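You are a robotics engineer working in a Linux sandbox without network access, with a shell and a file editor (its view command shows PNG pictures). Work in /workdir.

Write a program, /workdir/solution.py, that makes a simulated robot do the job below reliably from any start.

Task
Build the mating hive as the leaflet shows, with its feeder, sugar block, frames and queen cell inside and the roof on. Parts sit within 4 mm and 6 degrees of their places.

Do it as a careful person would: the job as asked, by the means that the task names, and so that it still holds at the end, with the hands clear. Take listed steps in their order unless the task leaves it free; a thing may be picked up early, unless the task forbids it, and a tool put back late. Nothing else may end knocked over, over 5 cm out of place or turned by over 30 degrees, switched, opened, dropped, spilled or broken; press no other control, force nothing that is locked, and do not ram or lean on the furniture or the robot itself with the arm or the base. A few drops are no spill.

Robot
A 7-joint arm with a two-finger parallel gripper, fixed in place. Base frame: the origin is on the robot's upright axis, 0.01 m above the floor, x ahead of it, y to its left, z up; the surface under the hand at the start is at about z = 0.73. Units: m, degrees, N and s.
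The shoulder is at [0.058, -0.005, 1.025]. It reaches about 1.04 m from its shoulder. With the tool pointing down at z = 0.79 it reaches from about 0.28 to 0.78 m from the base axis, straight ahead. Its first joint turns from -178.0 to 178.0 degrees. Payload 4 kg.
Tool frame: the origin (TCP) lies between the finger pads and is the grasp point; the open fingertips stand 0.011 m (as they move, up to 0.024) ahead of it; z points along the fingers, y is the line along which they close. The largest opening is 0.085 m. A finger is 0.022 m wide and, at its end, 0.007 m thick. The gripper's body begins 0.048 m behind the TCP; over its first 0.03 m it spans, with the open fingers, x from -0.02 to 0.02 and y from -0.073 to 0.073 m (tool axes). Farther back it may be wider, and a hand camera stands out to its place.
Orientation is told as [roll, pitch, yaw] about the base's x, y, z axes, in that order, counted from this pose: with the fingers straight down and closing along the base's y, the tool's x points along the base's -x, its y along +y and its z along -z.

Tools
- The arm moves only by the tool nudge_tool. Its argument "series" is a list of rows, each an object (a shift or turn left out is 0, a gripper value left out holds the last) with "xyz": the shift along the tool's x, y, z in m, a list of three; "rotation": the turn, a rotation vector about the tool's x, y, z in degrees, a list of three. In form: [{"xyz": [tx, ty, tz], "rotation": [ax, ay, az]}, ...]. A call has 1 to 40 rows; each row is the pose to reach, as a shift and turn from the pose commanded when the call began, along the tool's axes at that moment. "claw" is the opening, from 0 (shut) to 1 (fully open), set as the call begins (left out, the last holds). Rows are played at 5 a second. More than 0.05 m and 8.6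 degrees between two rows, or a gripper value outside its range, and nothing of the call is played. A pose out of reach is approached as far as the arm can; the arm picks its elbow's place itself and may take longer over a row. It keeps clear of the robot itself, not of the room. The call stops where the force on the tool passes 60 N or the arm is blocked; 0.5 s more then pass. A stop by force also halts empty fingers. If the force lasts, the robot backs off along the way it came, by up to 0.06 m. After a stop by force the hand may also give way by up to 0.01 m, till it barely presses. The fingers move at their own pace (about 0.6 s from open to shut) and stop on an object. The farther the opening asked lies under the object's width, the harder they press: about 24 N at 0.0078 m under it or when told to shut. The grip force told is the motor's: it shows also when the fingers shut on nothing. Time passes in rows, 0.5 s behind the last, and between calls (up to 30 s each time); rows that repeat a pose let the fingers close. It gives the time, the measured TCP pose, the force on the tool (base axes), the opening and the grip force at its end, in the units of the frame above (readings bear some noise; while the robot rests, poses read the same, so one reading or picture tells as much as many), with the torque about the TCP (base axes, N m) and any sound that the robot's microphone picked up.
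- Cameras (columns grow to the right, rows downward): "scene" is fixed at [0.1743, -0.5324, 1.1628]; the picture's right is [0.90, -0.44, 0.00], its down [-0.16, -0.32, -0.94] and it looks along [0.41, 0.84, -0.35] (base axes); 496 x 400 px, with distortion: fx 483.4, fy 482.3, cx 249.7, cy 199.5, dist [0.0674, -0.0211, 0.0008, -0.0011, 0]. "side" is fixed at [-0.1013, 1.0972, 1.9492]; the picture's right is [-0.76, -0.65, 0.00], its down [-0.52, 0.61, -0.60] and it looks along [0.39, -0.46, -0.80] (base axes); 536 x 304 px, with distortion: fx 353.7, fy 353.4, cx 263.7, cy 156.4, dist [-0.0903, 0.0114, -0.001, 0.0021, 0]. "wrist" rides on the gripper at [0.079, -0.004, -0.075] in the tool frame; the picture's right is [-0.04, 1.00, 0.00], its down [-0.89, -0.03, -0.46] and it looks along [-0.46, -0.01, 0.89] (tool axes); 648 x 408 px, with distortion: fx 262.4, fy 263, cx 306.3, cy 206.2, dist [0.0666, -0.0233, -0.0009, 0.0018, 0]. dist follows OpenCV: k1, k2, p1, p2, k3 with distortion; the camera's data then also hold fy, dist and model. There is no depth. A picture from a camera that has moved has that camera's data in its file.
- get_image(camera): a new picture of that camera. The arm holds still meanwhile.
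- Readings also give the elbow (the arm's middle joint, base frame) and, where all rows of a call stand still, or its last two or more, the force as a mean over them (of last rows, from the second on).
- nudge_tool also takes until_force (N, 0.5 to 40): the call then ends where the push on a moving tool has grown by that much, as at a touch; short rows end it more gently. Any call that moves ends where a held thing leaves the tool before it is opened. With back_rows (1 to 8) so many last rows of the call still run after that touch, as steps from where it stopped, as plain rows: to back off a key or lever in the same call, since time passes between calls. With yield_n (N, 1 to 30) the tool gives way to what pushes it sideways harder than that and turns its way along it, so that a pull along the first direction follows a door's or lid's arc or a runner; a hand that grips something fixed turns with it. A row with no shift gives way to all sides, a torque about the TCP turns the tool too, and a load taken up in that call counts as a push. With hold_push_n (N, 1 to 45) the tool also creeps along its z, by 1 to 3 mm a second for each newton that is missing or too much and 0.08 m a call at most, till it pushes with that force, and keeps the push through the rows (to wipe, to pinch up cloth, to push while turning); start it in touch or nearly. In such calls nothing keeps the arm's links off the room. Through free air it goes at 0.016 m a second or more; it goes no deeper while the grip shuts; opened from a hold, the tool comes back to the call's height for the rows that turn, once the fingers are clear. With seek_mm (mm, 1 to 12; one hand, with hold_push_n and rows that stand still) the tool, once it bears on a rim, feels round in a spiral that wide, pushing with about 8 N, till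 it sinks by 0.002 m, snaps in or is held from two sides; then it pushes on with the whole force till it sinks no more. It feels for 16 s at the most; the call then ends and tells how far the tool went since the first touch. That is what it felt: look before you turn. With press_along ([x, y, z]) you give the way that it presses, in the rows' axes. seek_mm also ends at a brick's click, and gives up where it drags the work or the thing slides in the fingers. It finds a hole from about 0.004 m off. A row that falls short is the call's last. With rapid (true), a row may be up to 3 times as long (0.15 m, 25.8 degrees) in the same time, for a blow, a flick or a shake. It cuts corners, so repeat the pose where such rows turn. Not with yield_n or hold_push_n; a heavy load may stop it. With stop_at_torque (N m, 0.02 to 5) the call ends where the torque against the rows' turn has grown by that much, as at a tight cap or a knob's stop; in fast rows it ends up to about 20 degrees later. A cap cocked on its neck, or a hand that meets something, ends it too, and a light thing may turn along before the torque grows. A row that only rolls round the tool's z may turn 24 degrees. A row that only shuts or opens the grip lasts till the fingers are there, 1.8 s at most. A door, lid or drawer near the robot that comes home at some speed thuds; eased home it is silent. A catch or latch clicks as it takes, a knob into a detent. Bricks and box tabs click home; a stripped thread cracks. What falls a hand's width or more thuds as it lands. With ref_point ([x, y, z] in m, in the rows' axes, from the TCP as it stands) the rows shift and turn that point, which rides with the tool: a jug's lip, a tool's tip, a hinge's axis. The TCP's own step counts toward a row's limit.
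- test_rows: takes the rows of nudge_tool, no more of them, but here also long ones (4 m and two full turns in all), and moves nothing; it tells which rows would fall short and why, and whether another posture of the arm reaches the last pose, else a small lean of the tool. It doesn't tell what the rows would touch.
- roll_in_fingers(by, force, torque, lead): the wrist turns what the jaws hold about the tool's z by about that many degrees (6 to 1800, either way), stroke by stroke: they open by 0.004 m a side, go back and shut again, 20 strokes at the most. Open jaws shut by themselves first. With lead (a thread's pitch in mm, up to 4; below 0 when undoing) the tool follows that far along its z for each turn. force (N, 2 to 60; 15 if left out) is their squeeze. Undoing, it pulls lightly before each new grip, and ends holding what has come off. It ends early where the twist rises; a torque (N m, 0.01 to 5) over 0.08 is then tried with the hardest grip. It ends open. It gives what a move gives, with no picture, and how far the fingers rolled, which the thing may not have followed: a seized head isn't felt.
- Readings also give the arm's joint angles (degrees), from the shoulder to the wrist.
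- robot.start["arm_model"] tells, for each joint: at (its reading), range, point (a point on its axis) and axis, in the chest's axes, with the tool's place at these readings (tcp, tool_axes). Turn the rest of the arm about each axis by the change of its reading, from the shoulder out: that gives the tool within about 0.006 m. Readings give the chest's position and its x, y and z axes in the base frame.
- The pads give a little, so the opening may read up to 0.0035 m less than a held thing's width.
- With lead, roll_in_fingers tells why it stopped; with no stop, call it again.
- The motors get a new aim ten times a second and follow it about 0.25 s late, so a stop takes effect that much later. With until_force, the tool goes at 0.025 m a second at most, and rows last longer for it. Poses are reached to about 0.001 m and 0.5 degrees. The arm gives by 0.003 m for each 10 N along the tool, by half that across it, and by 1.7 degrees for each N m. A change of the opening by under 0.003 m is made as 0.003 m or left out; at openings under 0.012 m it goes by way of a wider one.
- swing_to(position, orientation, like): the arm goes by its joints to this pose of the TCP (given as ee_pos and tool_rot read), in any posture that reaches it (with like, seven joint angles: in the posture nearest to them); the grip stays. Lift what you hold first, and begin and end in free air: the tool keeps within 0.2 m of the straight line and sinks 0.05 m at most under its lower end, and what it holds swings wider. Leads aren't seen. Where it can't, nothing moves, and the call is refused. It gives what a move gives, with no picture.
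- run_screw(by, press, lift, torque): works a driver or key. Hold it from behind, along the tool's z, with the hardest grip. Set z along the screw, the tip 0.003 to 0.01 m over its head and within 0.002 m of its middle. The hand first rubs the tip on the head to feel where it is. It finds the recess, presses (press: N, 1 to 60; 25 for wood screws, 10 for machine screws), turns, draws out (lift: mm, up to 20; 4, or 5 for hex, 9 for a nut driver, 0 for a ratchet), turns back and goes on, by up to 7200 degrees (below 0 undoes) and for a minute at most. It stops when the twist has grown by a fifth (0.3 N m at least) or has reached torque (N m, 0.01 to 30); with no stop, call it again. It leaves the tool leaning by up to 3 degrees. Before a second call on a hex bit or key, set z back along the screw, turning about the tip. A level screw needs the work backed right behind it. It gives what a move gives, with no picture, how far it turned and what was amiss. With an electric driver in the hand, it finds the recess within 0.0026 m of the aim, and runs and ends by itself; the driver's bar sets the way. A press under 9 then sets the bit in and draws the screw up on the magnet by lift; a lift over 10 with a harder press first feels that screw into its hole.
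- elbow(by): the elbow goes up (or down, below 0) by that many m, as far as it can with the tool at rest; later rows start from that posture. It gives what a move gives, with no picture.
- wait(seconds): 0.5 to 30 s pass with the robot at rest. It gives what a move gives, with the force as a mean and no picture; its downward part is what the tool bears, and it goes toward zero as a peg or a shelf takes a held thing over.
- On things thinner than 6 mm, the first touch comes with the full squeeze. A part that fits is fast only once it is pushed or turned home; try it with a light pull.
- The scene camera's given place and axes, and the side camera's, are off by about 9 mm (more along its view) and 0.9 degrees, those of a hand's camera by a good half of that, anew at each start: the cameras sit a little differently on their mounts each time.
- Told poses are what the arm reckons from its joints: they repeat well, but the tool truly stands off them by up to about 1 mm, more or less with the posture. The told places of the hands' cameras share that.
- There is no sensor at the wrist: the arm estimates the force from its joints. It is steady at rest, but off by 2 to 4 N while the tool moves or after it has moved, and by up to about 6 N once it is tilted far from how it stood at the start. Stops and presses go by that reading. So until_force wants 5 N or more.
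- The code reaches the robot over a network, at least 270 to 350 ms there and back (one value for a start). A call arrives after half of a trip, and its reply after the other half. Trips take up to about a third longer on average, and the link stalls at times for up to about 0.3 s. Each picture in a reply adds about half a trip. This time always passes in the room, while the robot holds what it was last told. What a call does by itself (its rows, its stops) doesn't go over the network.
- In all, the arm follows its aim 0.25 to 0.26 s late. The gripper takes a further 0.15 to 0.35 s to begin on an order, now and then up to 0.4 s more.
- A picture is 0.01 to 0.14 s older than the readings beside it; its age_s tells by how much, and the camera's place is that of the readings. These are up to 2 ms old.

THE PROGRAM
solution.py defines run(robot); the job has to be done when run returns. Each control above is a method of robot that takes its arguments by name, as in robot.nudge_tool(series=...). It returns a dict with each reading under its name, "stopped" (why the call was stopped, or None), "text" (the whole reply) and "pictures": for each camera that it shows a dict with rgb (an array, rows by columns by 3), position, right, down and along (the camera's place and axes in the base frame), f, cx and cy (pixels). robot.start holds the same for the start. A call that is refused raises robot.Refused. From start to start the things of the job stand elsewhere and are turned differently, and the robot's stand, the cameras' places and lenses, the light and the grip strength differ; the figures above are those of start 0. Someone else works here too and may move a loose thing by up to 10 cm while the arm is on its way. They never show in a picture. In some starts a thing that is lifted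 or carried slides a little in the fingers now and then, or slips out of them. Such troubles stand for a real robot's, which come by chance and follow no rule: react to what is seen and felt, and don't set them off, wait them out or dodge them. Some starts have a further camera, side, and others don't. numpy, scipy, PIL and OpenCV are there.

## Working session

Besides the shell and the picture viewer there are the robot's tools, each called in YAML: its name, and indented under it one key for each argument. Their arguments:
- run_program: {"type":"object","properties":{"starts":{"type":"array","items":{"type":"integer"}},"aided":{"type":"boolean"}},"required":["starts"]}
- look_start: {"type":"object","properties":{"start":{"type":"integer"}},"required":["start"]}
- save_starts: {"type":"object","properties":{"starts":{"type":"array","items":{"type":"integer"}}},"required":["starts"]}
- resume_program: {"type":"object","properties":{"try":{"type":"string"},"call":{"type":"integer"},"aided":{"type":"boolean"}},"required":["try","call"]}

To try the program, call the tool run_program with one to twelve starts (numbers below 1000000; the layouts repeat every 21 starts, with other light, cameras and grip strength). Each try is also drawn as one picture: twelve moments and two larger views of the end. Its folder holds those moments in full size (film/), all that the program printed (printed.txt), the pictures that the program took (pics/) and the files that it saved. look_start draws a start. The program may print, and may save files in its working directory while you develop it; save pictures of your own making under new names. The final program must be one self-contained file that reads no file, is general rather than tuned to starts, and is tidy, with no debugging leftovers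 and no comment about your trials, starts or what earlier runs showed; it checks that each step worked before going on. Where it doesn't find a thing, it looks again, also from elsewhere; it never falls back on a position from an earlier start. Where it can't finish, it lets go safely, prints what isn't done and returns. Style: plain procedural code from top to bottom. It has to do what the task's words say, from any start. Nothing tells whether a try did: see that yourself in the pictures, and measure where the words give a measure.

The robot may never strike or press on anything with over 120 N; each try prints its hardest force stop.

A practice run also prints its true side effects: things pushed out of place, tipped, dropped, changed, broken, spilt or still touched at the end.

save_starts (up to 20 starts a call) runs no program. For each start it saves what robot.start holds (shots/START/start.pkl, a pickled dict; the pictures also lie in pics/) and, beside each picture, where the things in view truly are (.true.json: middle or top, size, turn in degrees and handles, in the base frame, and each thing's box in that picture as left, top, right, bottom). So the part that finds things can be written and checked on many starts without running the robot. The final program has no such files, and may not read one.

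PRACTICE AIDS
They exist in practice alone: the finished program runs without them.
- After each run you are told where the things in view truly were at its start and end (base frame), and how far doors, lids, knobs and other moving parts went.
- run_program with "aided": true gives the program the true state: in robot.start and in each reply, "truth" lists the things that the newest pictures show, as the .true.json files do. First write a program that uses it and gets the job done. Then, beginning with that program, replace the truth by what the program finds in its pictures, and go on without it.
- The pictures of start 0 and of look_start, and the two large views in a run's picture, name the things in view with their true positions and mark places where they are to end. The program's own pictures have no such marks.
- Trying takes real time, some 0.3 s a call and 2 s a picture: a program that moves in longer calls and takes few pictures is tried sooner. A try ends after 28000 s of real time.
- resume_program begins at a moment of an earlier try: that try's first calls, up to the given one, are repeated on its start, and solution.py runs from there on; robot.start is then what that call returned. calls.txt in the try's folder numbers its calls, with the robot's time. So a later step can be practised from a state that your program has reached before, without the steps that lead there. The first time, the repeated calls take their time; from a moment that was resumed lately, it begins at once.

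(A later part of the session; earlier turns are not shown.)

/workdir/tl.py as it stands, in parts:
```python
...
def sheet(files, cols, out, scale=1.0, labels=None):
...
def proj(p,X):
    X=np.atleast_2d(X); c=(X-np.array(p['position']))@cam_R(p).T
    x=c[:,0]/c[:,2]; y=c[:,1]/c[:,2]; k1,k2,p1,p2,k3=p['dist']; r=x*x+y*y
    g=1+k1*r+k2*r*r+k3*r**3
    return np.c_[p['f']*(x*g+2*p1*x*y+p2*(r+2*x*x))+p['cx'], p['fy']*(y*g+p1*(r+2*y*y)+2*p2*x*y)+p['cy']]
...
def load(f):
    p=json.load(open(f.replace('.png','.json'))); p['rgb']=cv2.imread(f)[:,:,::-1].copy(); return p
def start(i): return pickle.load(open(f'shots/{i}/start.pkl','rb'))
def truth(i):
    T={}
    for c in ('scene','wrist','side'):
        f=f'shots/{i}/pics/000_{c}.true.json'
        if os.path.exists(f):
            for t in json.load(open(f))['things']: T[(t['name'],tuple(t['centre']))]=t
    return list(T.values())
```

View /workdir/v/a.png

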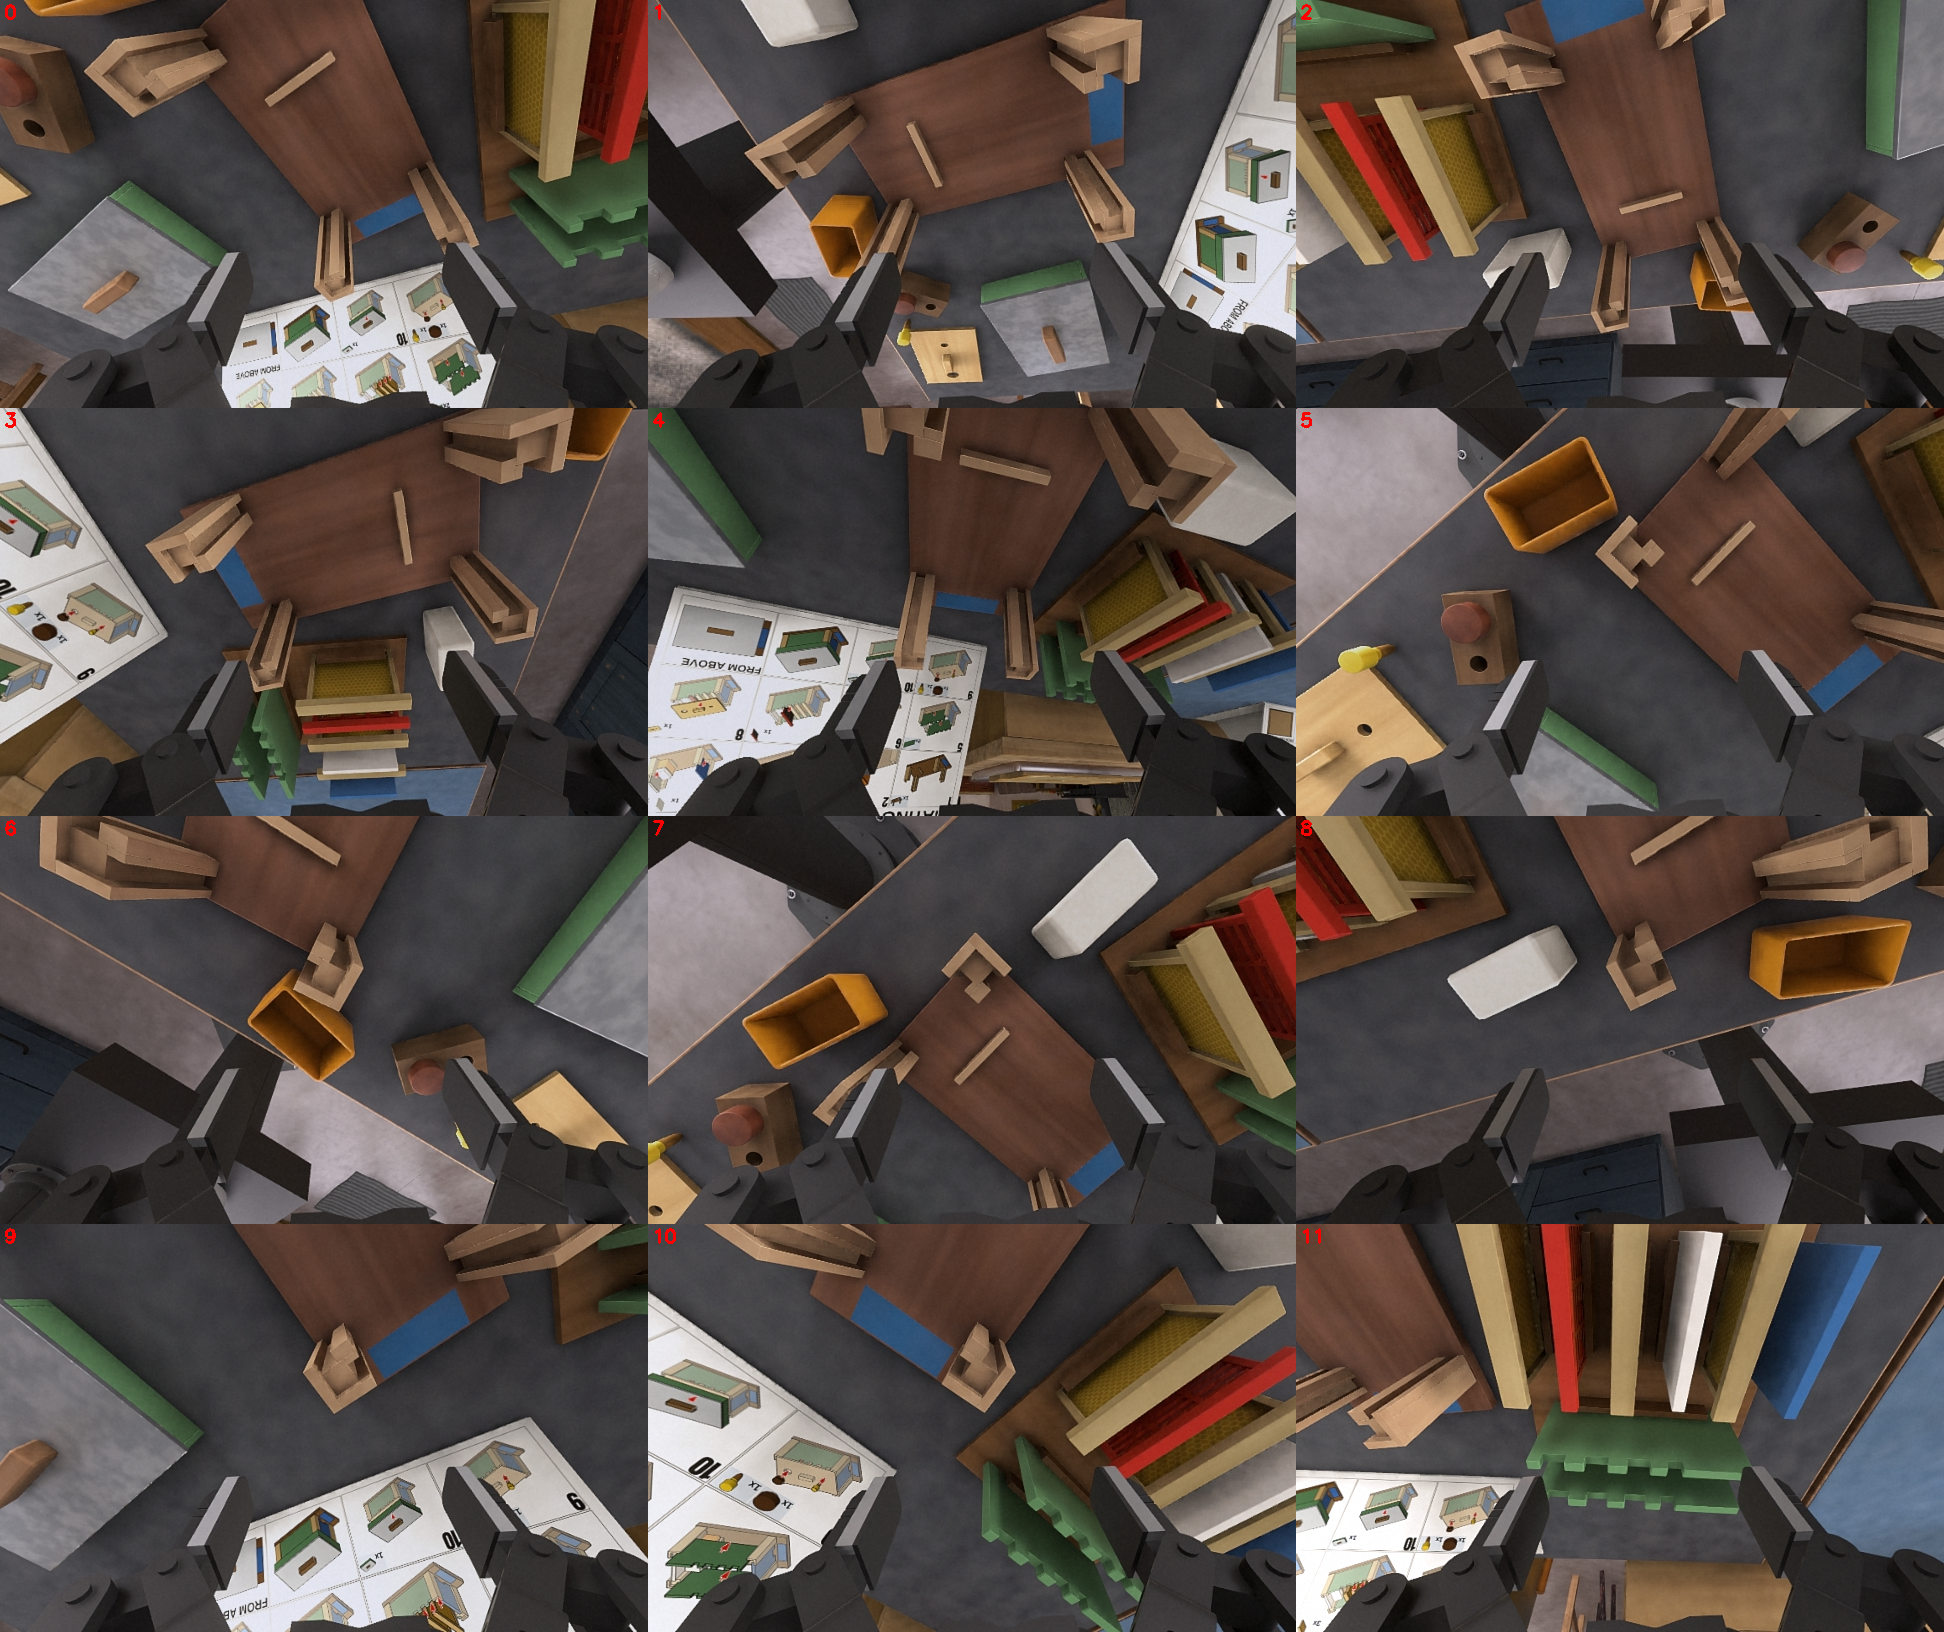

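View /workdir/v/b.png

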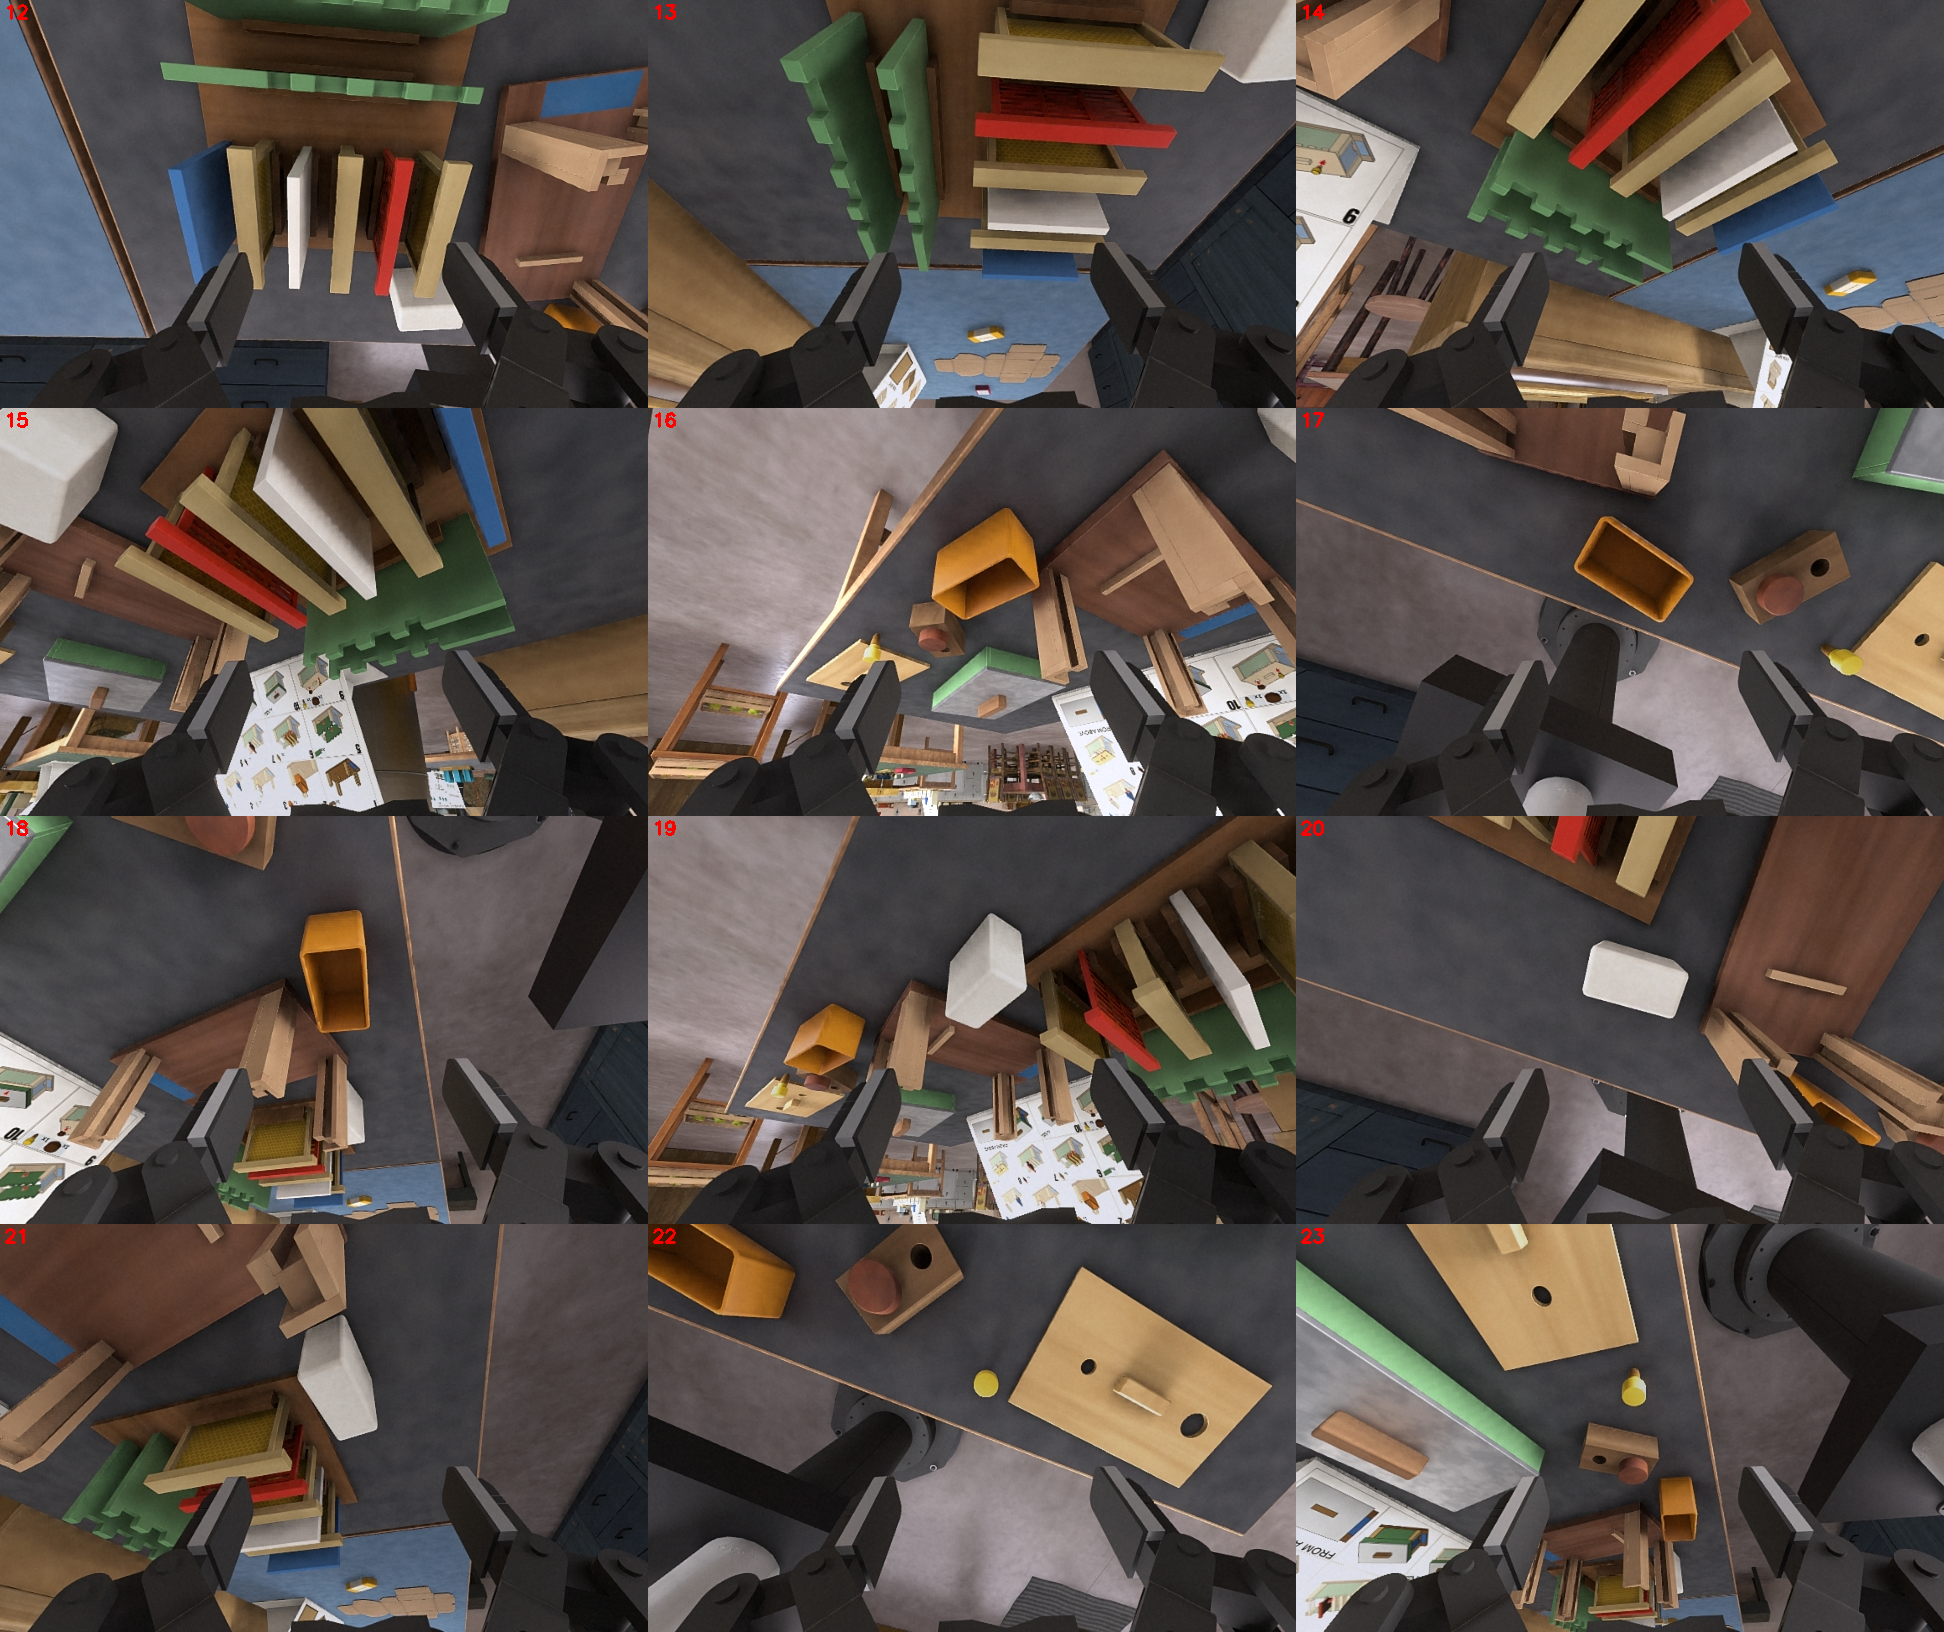

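View /workdir/v/c.png

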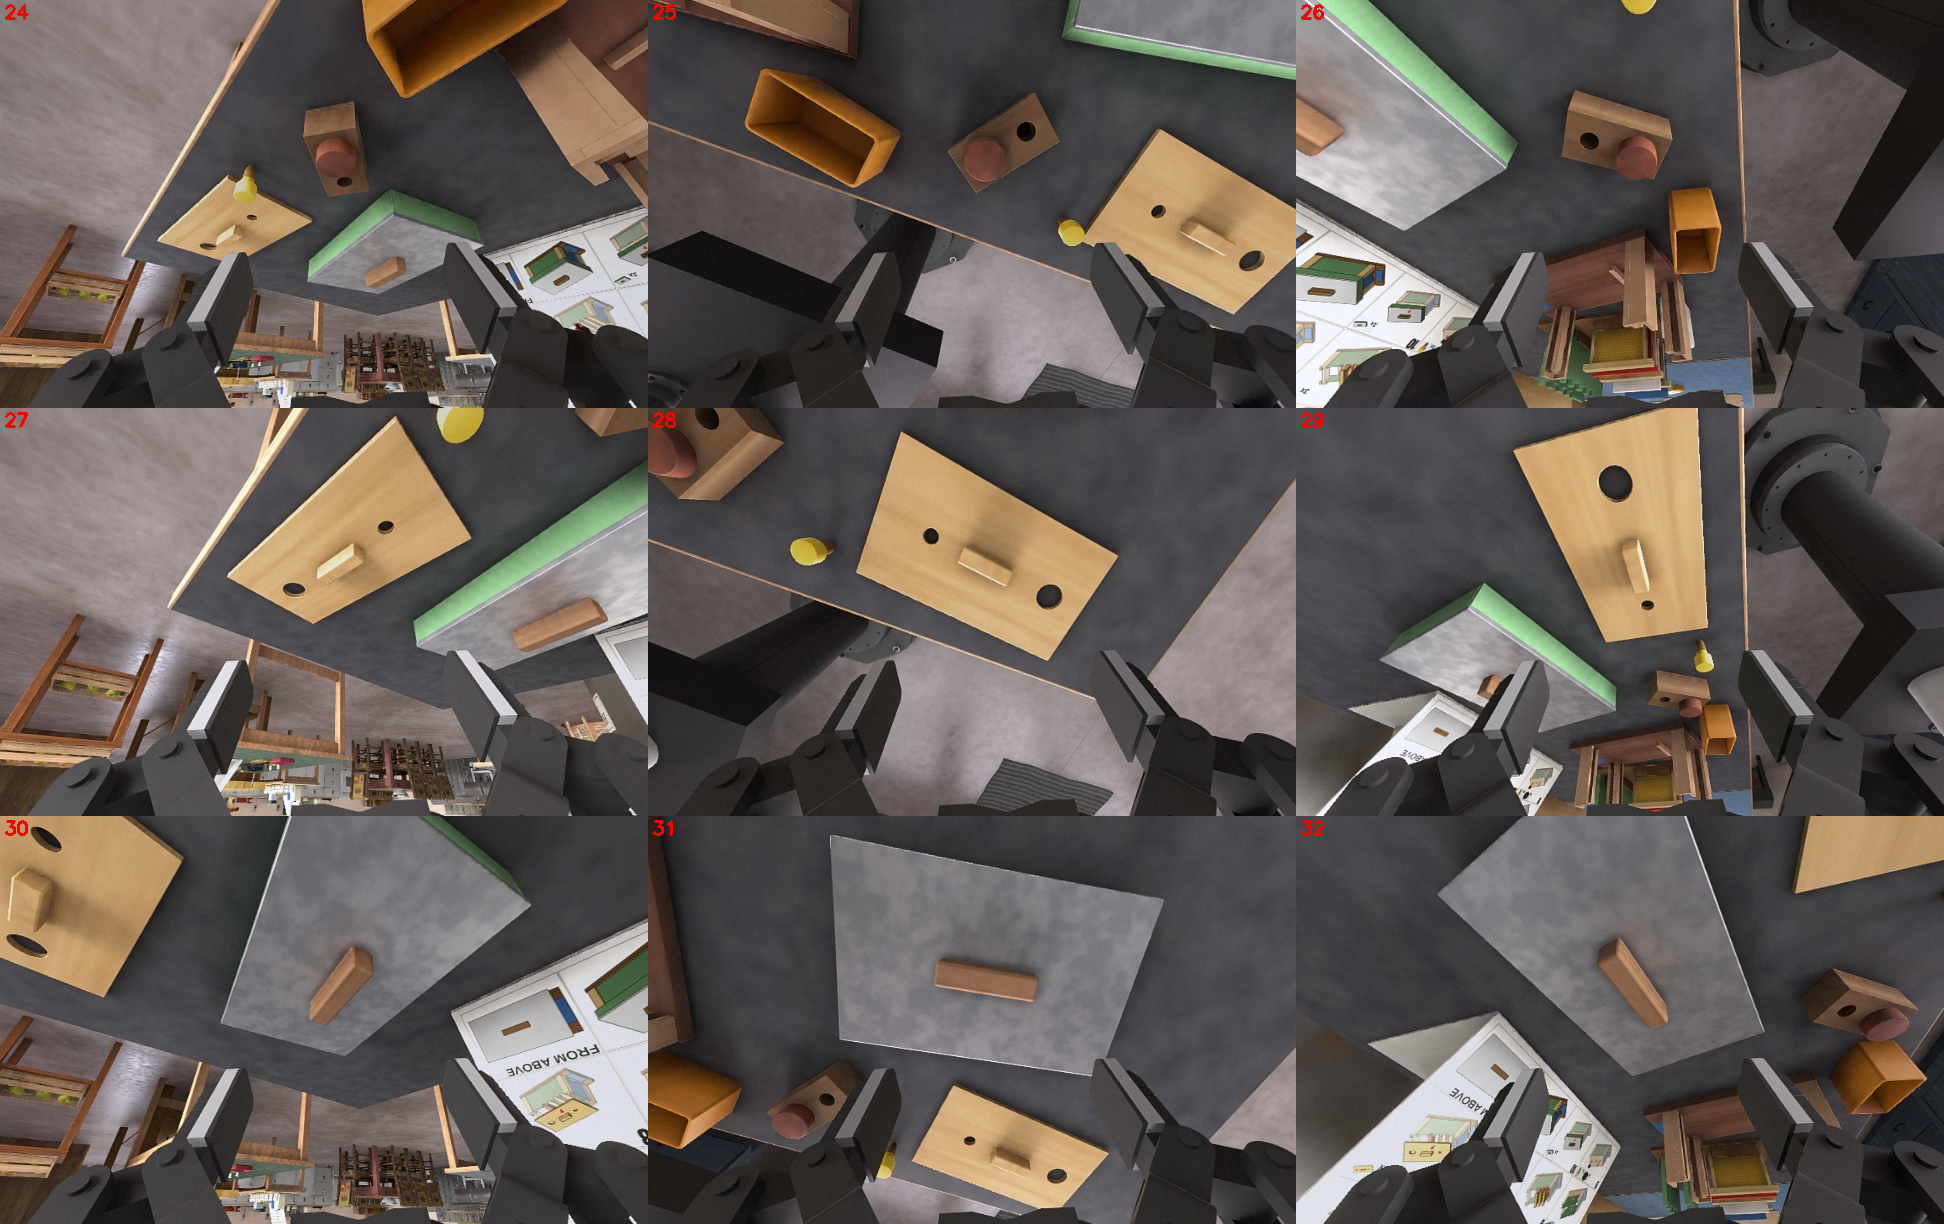

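```bash
cd /workdir; python3 -c "
from tl import *
L=pickle.load(open('runs/005_start8/log.pkl','rb'))
im=[l['w']['rgb'][:,:,::-1].copy() for l in L]
def c(k,x,y,s=70):
    I=cv2.copyMakeBorder(im[k],s,s,s,s,0)[y:y+2*s,x:x+2*s].astype(float)
    return np.clip(I*1.4,0,255).astype(np.uint8)
sheet([c(5,335,145),c(7,330,150),c(8,345,150),c(9,340,150),c(6,100,50),c(8,570,50),c(21,290,60),c(24,590,130),c(17,350,50)],3,'v/a.png',4.5)
"
```

```text
(no output)
```

View /workdir/v/a.png

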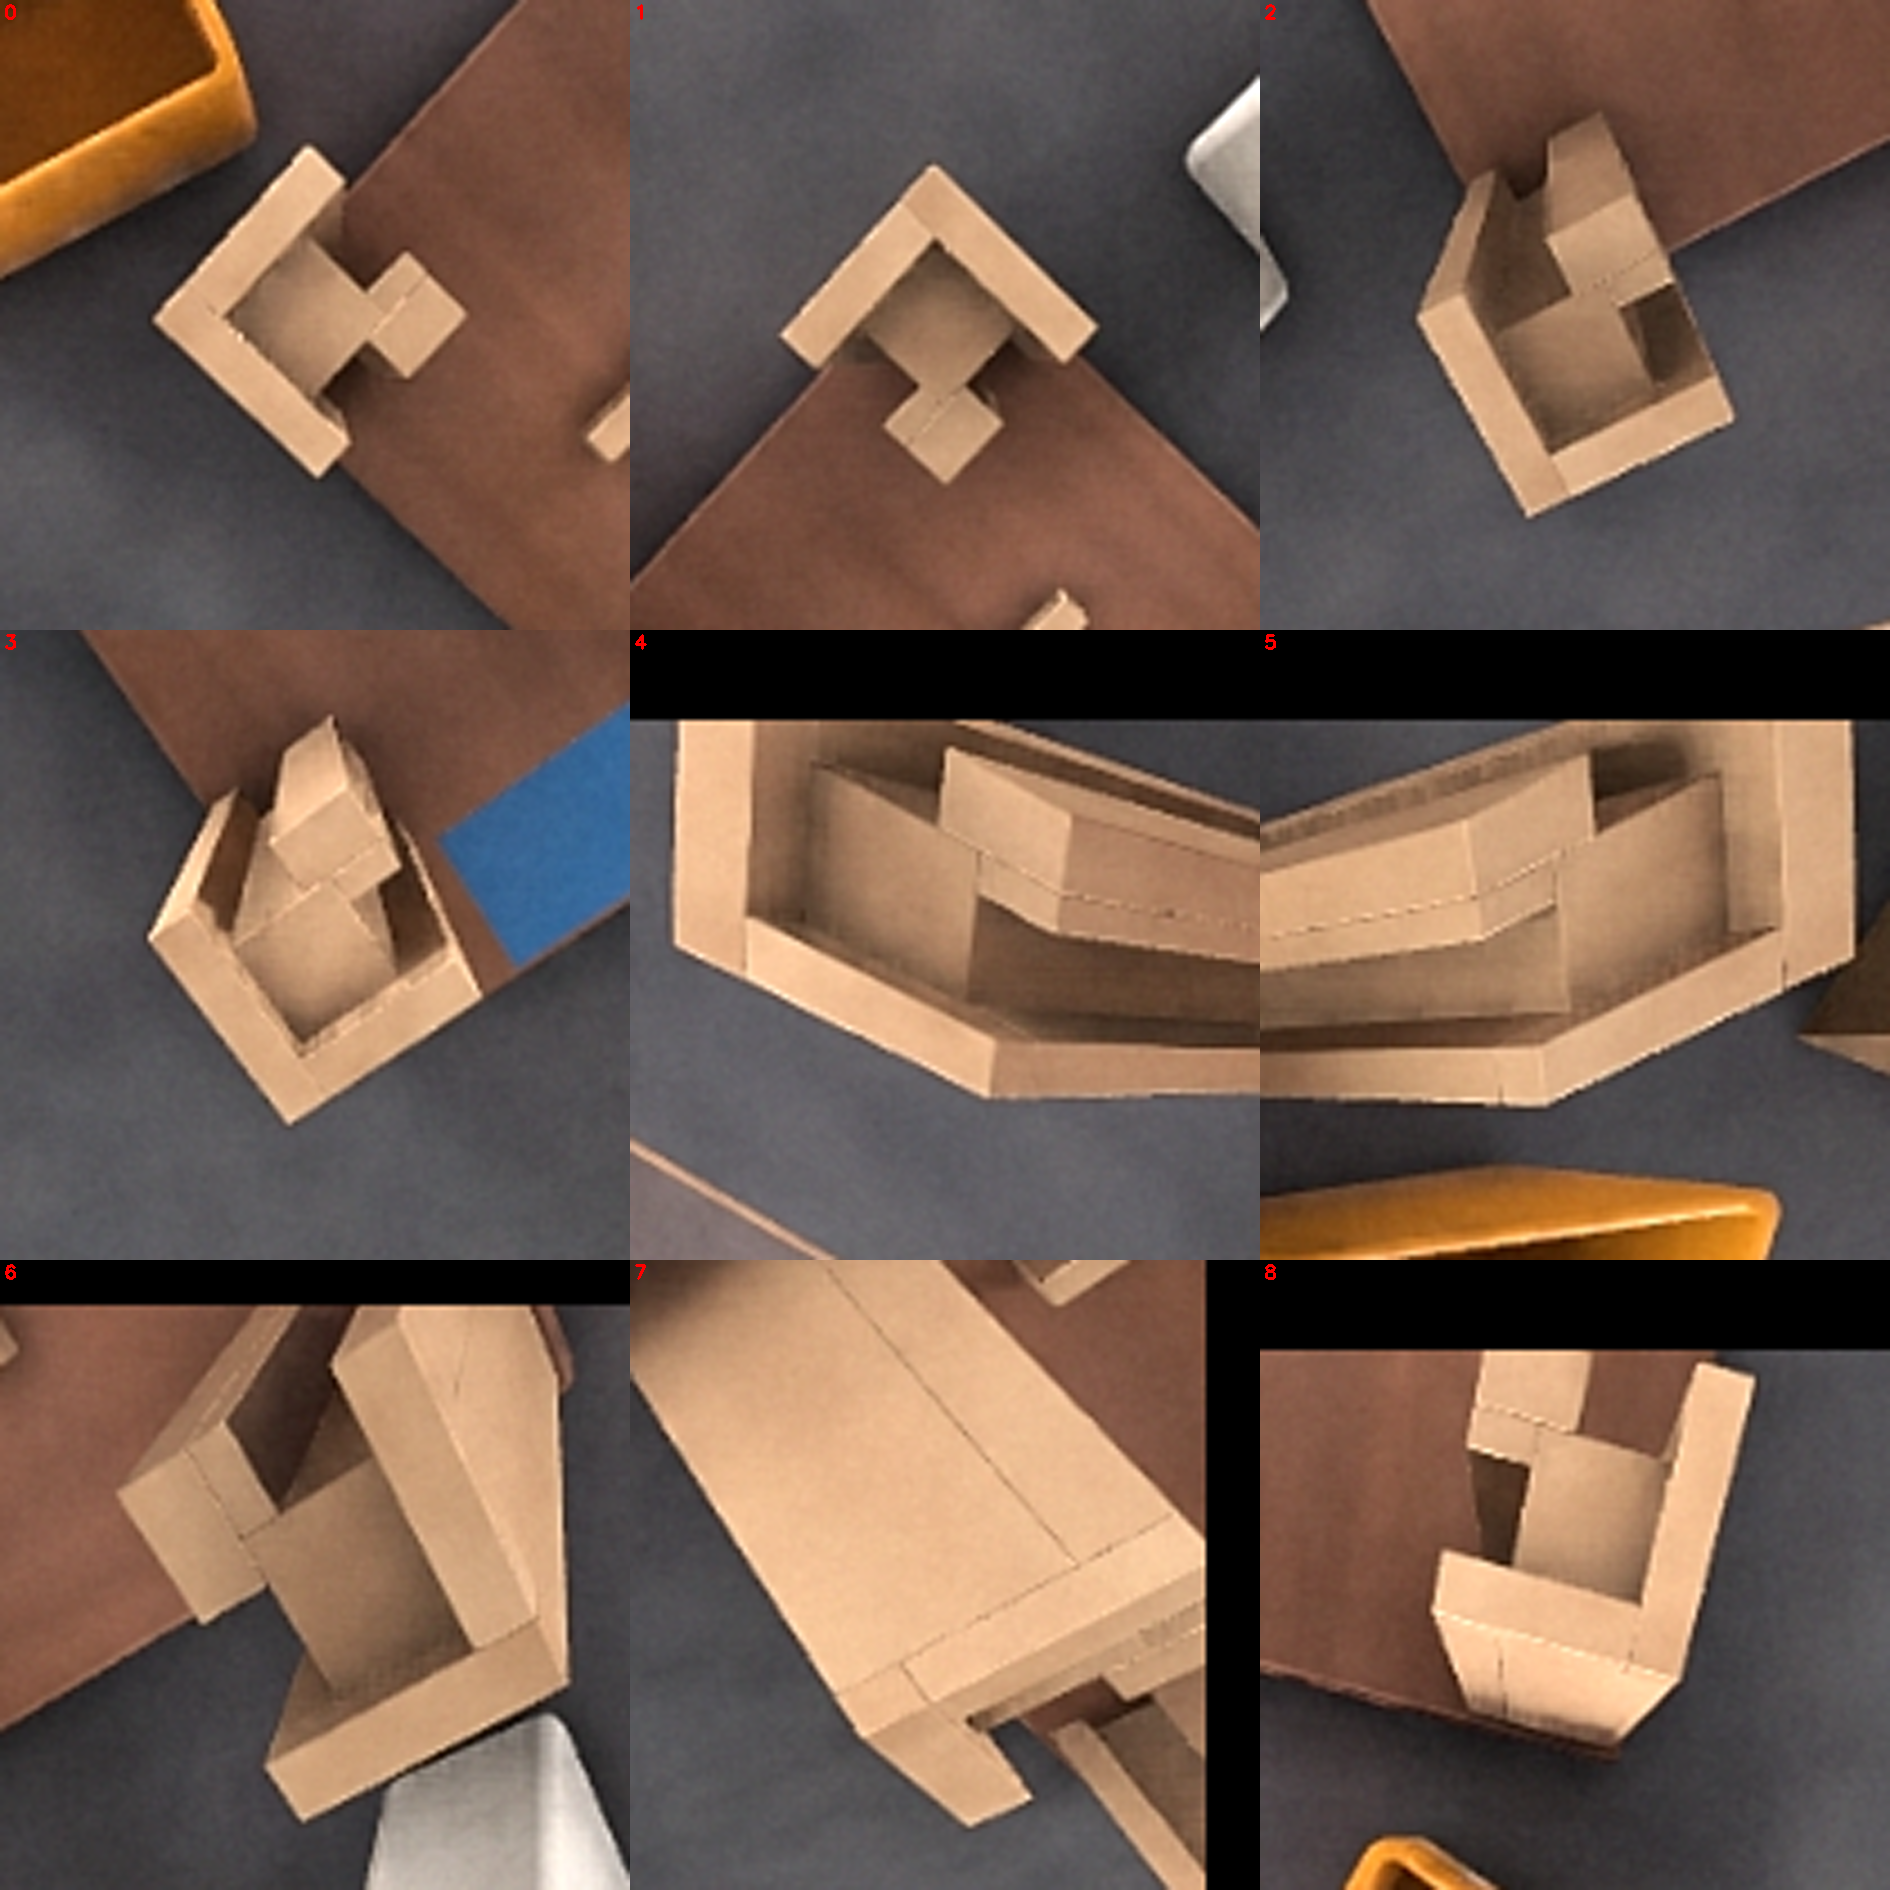

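save_starts:
  starts: [21,22,23,24,25,26,27,28,29,30,31,32,33,34,35,36,37,38,39,40]

```text
shots/21: start.pkl, pics/000_scene.true.json, pics/000_wrist.true.json, pics/000_side.true.json
shots/22: start.pkl, pics/000_scene.true.json, pics/000_wrist.true.json, pics/000_side.true.json
shots/23: start.pkl, pics/000_scene.true.json, pics/000_wrist.true.json, pics/000_side.true.json
shots/24: start.pkl, pics/000_scene.true.json, pics/000_wrist.true.json, pics/000_side.true.json
shots/25: start.pkl, pics/000_scene.true.json, pics/000_wrist.true.json, pics/000_side.true.json
shots/26: start.pkl, pics/000_scene.true.json, pics/000_wrist.true.json, pics/000_side.true.json
shots/27: start.pkl, pics/000_scene.true.json, pics/000_wrist.true.json, pics/000_side.true.json
shots/28: start.pkl, pics/000_scene.true.json, pics/000_wrist.true.json, pics/000_side.true.json
shots/29: start.pkl, pics/000_scene.true.json, pics/000_wrist.true.json, pics/000_side.true.json
shots/30: start.pkl, pics/000_scene.true.json, pics/000_wrist.true.json, pics/000_side.true.json
shots/31: start.pkl, pics/000_scene.true.json, pics/000_wrist.true.json, pics/000_side.true.json
shots/32: start.pkl, pics/000_scene.true.json, pics/000_wrist.true.json, pics/000_side.true.json
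shots/33: start.pkl, pics/000_scene.true.json, pics/000_wrist.true.json, pics/000_side.true.json
shots/34: start.pkl, pics/000_scene.true.json, pics/000_wrist.true.json, pics/000_side.true.json
shots/35: start.pkl, pics/000_scene.true.json, pics/000_wrist.true.json, pics/000_side.true.json
shots/36: start.pkl, pics/000_scene.true.json, pics/000_wrist.true.json, pics/000_side.true.json
shots/37: start.pkl, pics/000_scene.true.json, pics/000_wrist.true.json, pics/000_side.true.json
shots/38: start.pkl, pics/000_scene.true.json, pics/000_wrist.true.json, pics/000_side.true.json
shots/39: start.pkl, pics/000_scene.true.json, pics/000_wrist.true.json, pics/000_side.true.json
shots/40: start.pkl, pics/000_scene.true.json, pics/000_wrist.true.json, pics/000_side.true.json
```

```bash
cd /workdir; python3 -c "
from tl import *
for i in range(20):
    a=truth(i); b=truth(i+21); out=[]
    for s,t in zip(a[:15],b[:15]):
        d=np.array(t['centre'])-s['centre']; dy=(t['yaw']-s['yaw']+180)%360-180
        if np.abs(d[:2]).max()>0.0015 or abs(dy)>1 or t['tilt'] or s['tilt']: out.append((s['name'],d.round(3).tolist(),dy,t['tilt']))
    print(i,round(b[0]['centre'][2]-a[0]['centre'][2],3),list(start(i+21)['pictures']),start(i+21)['ee_pos'],out)
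print('in stand frame')
for i in range(21):
    T=truth(i); F=[t for t in T if t['name']=='comb frame']; c=np.array(F[1]['centre']); u=np.array(F[0]['centre'])-F[2]['centre']; u/=np.linalg.norm(u); v=np.array([u[1],-u[0],0]); y=np.degrees(np.arctan2(u[1],u[0]))
    print(i,' '.join('%s(%.0f,%.0f,%.0f)'%(t['name'][:3],(np.array(t['centre'])-c)@u*1e3,(np.array(t['centre'])-c)@v*1e3,(t['yaw']-y+90)%360-90) for t in T[1:9]+[t for t in T if 'stand' in t['name']]))
sheet([f'shots/{i}/pics/000_scene.png' for i in (4,25,10,31,18,39)],2,'v/a.png',1.9,labels=(4,25,10,31,18,39))
"
```

```text
0 0.0 ['scene', 'wrist', 'side'] [0.1766, 0.4246, 1.0828] []
1 0.0 ['scene', 'wrist', 'side'] [0.4531, 0.3001, 1.0297] []
2 0.0 ['scene', 'wrist', 'side'] [0.4749, -0.2644, 1.0175] []
3 0.0 ['scene', 'wrist', 'side'] [0.2855, 0.3606, 1.0643] []
4 0.0 ['scene', 'wrist', 'side'] [0.3181, 0.3322, 1.0107] []
5 0.0 ['scene', 'wrist', 'side'] [0.361, 0.2845, 1.0149] []
6 0.0 ['scene', 'wrist', 'side'] [0.2059, 0.4112, 1.0811] []
7 0.0 ['scene', 'wrist', 'side'] [0.4473, 0.0581, 1.099] []
8 0.0 ['scene', 'wrist', 'side'] [0.4456, 0.1138, 1.0208] []
9 0.0 ['scene', 'wrist', 'side'] [0.3528, -0.2948, 1.062] []
10 0.0 ['scene', 'wrist', 'side'] [0.4509, 0.1401, 1.0339] []
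11 0.0 ['scene', 'wrist', 'side'] [0.301, 0.3438, 1.0494] []
12 0.0 ['scene', 'wrist', 'side'] [0.1827, 0.3831, 1.0235] []
13 0.0 ['scene', 'wrist', 'side'] [0.4417, -0.0502, 1.0976] []
14 0.0 ['scene', 'wrist', 'side'] [0.4598, 0.0076, 1.0332] []
15 0.0 ['scene', 'wrist', 'side'] [0.401, 0.1782, 1.0807] []
16 0.0 ['scene', 'wrist', 'side'] [0.4142, 0.1997, 1.0222] []
17 0.0 ['scene', 'wrist', 'side'] [0.4587, 0.0314, 1.038] []
18 0.0 ['scene', 'wrist', 'side'] [0.4454, -0.0334, 1.0981] []
19 0.0 ['scene', 'wrist', 'side'] [0.4599, 0.0113, 1.0863] []
in stand frame
0 not(21,110,-0) not(21,155,-0) ent(41,-0,-0) end(121,-1,-0) com(80,-0,-0) com(0,0,-0) com(-79,-0,-0) que(-39,-0,-0) hiv(20,50,180)
1 not(19,111,0) not(20,156,0) ent(40,0,0) end(120,1,0) com(80,0,0) com(0,0,0) com(-80,0,0) que(-40,1,0)
2 not(21,109,0) not(20,155,181) ent(40,-0,0) end(120,0,0) com(81,-0,0) com(0,0,0) com(-80,-0,0) que(-39,-0,178)
3 not(20,110,-0) not(20,154,-0) ent(119,-0,-0) end(40,0,-0) com(79,-0,-0) com(0,0,-0) com(-80,-0,-0) que(-40,-0,178) hiv(19,50,180)
4 not(5,89,4) not(33,135,-3) ent(40,-0,0) end(120,0,0) com(80,0,0) com(0,0,0) com(-80,0,0) que(-40,-0,0)
5 not(20,110,-0) not(20,156,-0) ent(119,1,-0) end(40,-0,-0) com(80,-0,-0) com(0,0,-0) com(-80,-0,-0) que(-40,-0,-0)
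6 not(20,110,-0) not(20,155,-0) ent(120,-0,180) end(40,0,180) com(80,-0,-0) com(0,0,-0) com(-80,-0,-0) que(-40,-0,-0)
7 not(20,110,-0) not(19,155,-0) ent(41,0,-0) end(121,-7,-0) com(80,-0,-0) com(0,0,-0) com(-79,-0,-0) que(-40,-1,181) hiv(20,50,180)
8 not(20,110,-0) not(20,155,-0) ent(120,1,1) end(40,0,180) com(80,1,-0) com(0,0,180) com(-80,1,-0) que(-40,-0,-0)
9 not(20,110,0) not(20,155,0) ent(40,-0,0) end(120,-1,181) com(80,-0,179) com(0,0,0) com(-80,-0,0) que(-41,0,0)
10 not(30,86,-2) not(21,156,0) ent(120,0,180) end(41,1,180) com(80,0,0) com(0,0,0) com(-79,0,0) que(-40,0,-1)
11 not(19,110,-0) not(20,155,-0) ent(120,0,-0) end(40,1,-0) com(80,0,-0) com(0,0,-0) com(-80,0,-0) que(-40,0,-0)
12 not(20,109,0) not(19,154,0) ent(120,-0,180) end(40,-1,180) com(80,-0,0) com(0,0,0) com(-80,-0,0) que(-40,-0,0)
13 not(20,110,1) not(20,155,1) ent(40,0,1) end(120,-0,1) com(80,-0,1) com(0,0,1) com(-81,-0,1) que(-40,-0,1)
14 not(7,111,1) not(19,155,-0) ent(120,0,-0) end(40,1,-0) com(79,0,-0) com(0,0,-0) com(-80,0,-0) que(-41,1,-0)
15 not(30,110,-0) not(20,155,-0) ent(120,-0,-0) end(40,10,-0) com(80,-0,-0) com(0,0,-0) com(-80,0,-0) que(-40,-0,178)
16 not(20,109,-0) not(21,155,-0) ent(40,-0,-0) end(120,0,180) com(80,-0,-0) com(0,0,-0) com(-80,-0,-0) que(-40,0,179) hiv(20,50,180)
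17 not(20,110,0) not(20,155,0) ent(120,0,180) end(40,1,180) com(80,0,0) com(0,0,0) com(-80,0,0) que(-40,0,181)
18 not(33,88,-2) not(20,154,0) ent(121,-11,0) end(40,-0,180) com(80,-0,0) com(0,0,0) com(-80,-0,0) que(-40,0,-1)
19 not(20,110,-0) not(20,155,-0) ent(119,0,-0) end(40,0,-0) com(80,0,-0) com(0,0,-0) com(-80,-0,-0) que(-40,-0,-0) hiv(20,50,180)
20 not(20,110,0) not(20,155,0) ent(40,-0,0) end(120,0,0) com(80,-0,0) com(0,0,0) com(-80,0,0) que(-40,0,0) hiv(19,50,180)
```

```bash
cd /workdir; python3 -c "
from tl import *
ims=[];lab=[]
for i in (4,25,10,31,18,39):
  for c in ('wrist','scene'):
    p=start(i)['pictures'][c]; T=truth(i); uv=proj(p,np.mean([t['centre'] for t in T[1:9]],0))[0].astype(int); s=110 if c=='wrist' else 80
    if not (0<uv[0]<p['rgb'].shape[1] and 0<uv[1]<p['rgb'].shape[0]): continue
    I=cv2.copyMakeBorder(p['rgb'][:,:,::-1],s,s,s,s,0)[uv[1]:uv[1]+2*s,uv[0]:uv[0]+2*s]; ims.append(cv2.resize(I,(480,480),interpolation=cv2.INTER_CUBIC)); lab.append(i)
  print([(t['centre'],t['tilt'],t['size'],t['foot_top_z']) for t in T[1:3]])
sheet(ims,4,'v/a.png',1,labels=lab)
"
```

```text
[([0.536, 0.375, 0.804], 0, [0.191, 0.009, 0.1], [0.754, 0.854]), ([0.539, 0.429, 0.804], 0, [0.191, 0.009, 0.1], [0.754, 0.854])]
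[([0.536, 0.375, 0.804], 0, [0.191, 0.009, 0.1], [0.754, 0.854]), ([0.539, 0.429, 0.804], 0, [0.191, 0.009, 0.1], [0.754, 0.854])]
[([0.713, 0.239, 0.794], 0, [0.191, 0.009, 0.1], [0.744, 0.844]), ([0.78, 0.217, 0.794], 0, [0.191, 0.009, 0.1], [0.744, 0.844])]
[([0.713, 0.239, 0.794], 0, [0.191, 0.009, 0.1], [0.744, 0.844]), ([0.78, 0.217, 0.794], 0, [0.191, 0.009, 0.1], [0.744, 0.844])]
[([0.658, 0.451, 0.805], 0, [0.191, 0.009, 0.1], [0.755, 0.855]), ([0.725, 0.46, 0.805], 0, [0.191, 0.009, 0.1], [0.755, 0.855])]
[([0.658, 0.45, 0.805], 0, [0.191, 0.009, 0.1], [0.755, 0.855]), ([0.726, 0.46, 0.805], 0, [0.191, 0.009, 0.1], [0.755, 0.855])]
```

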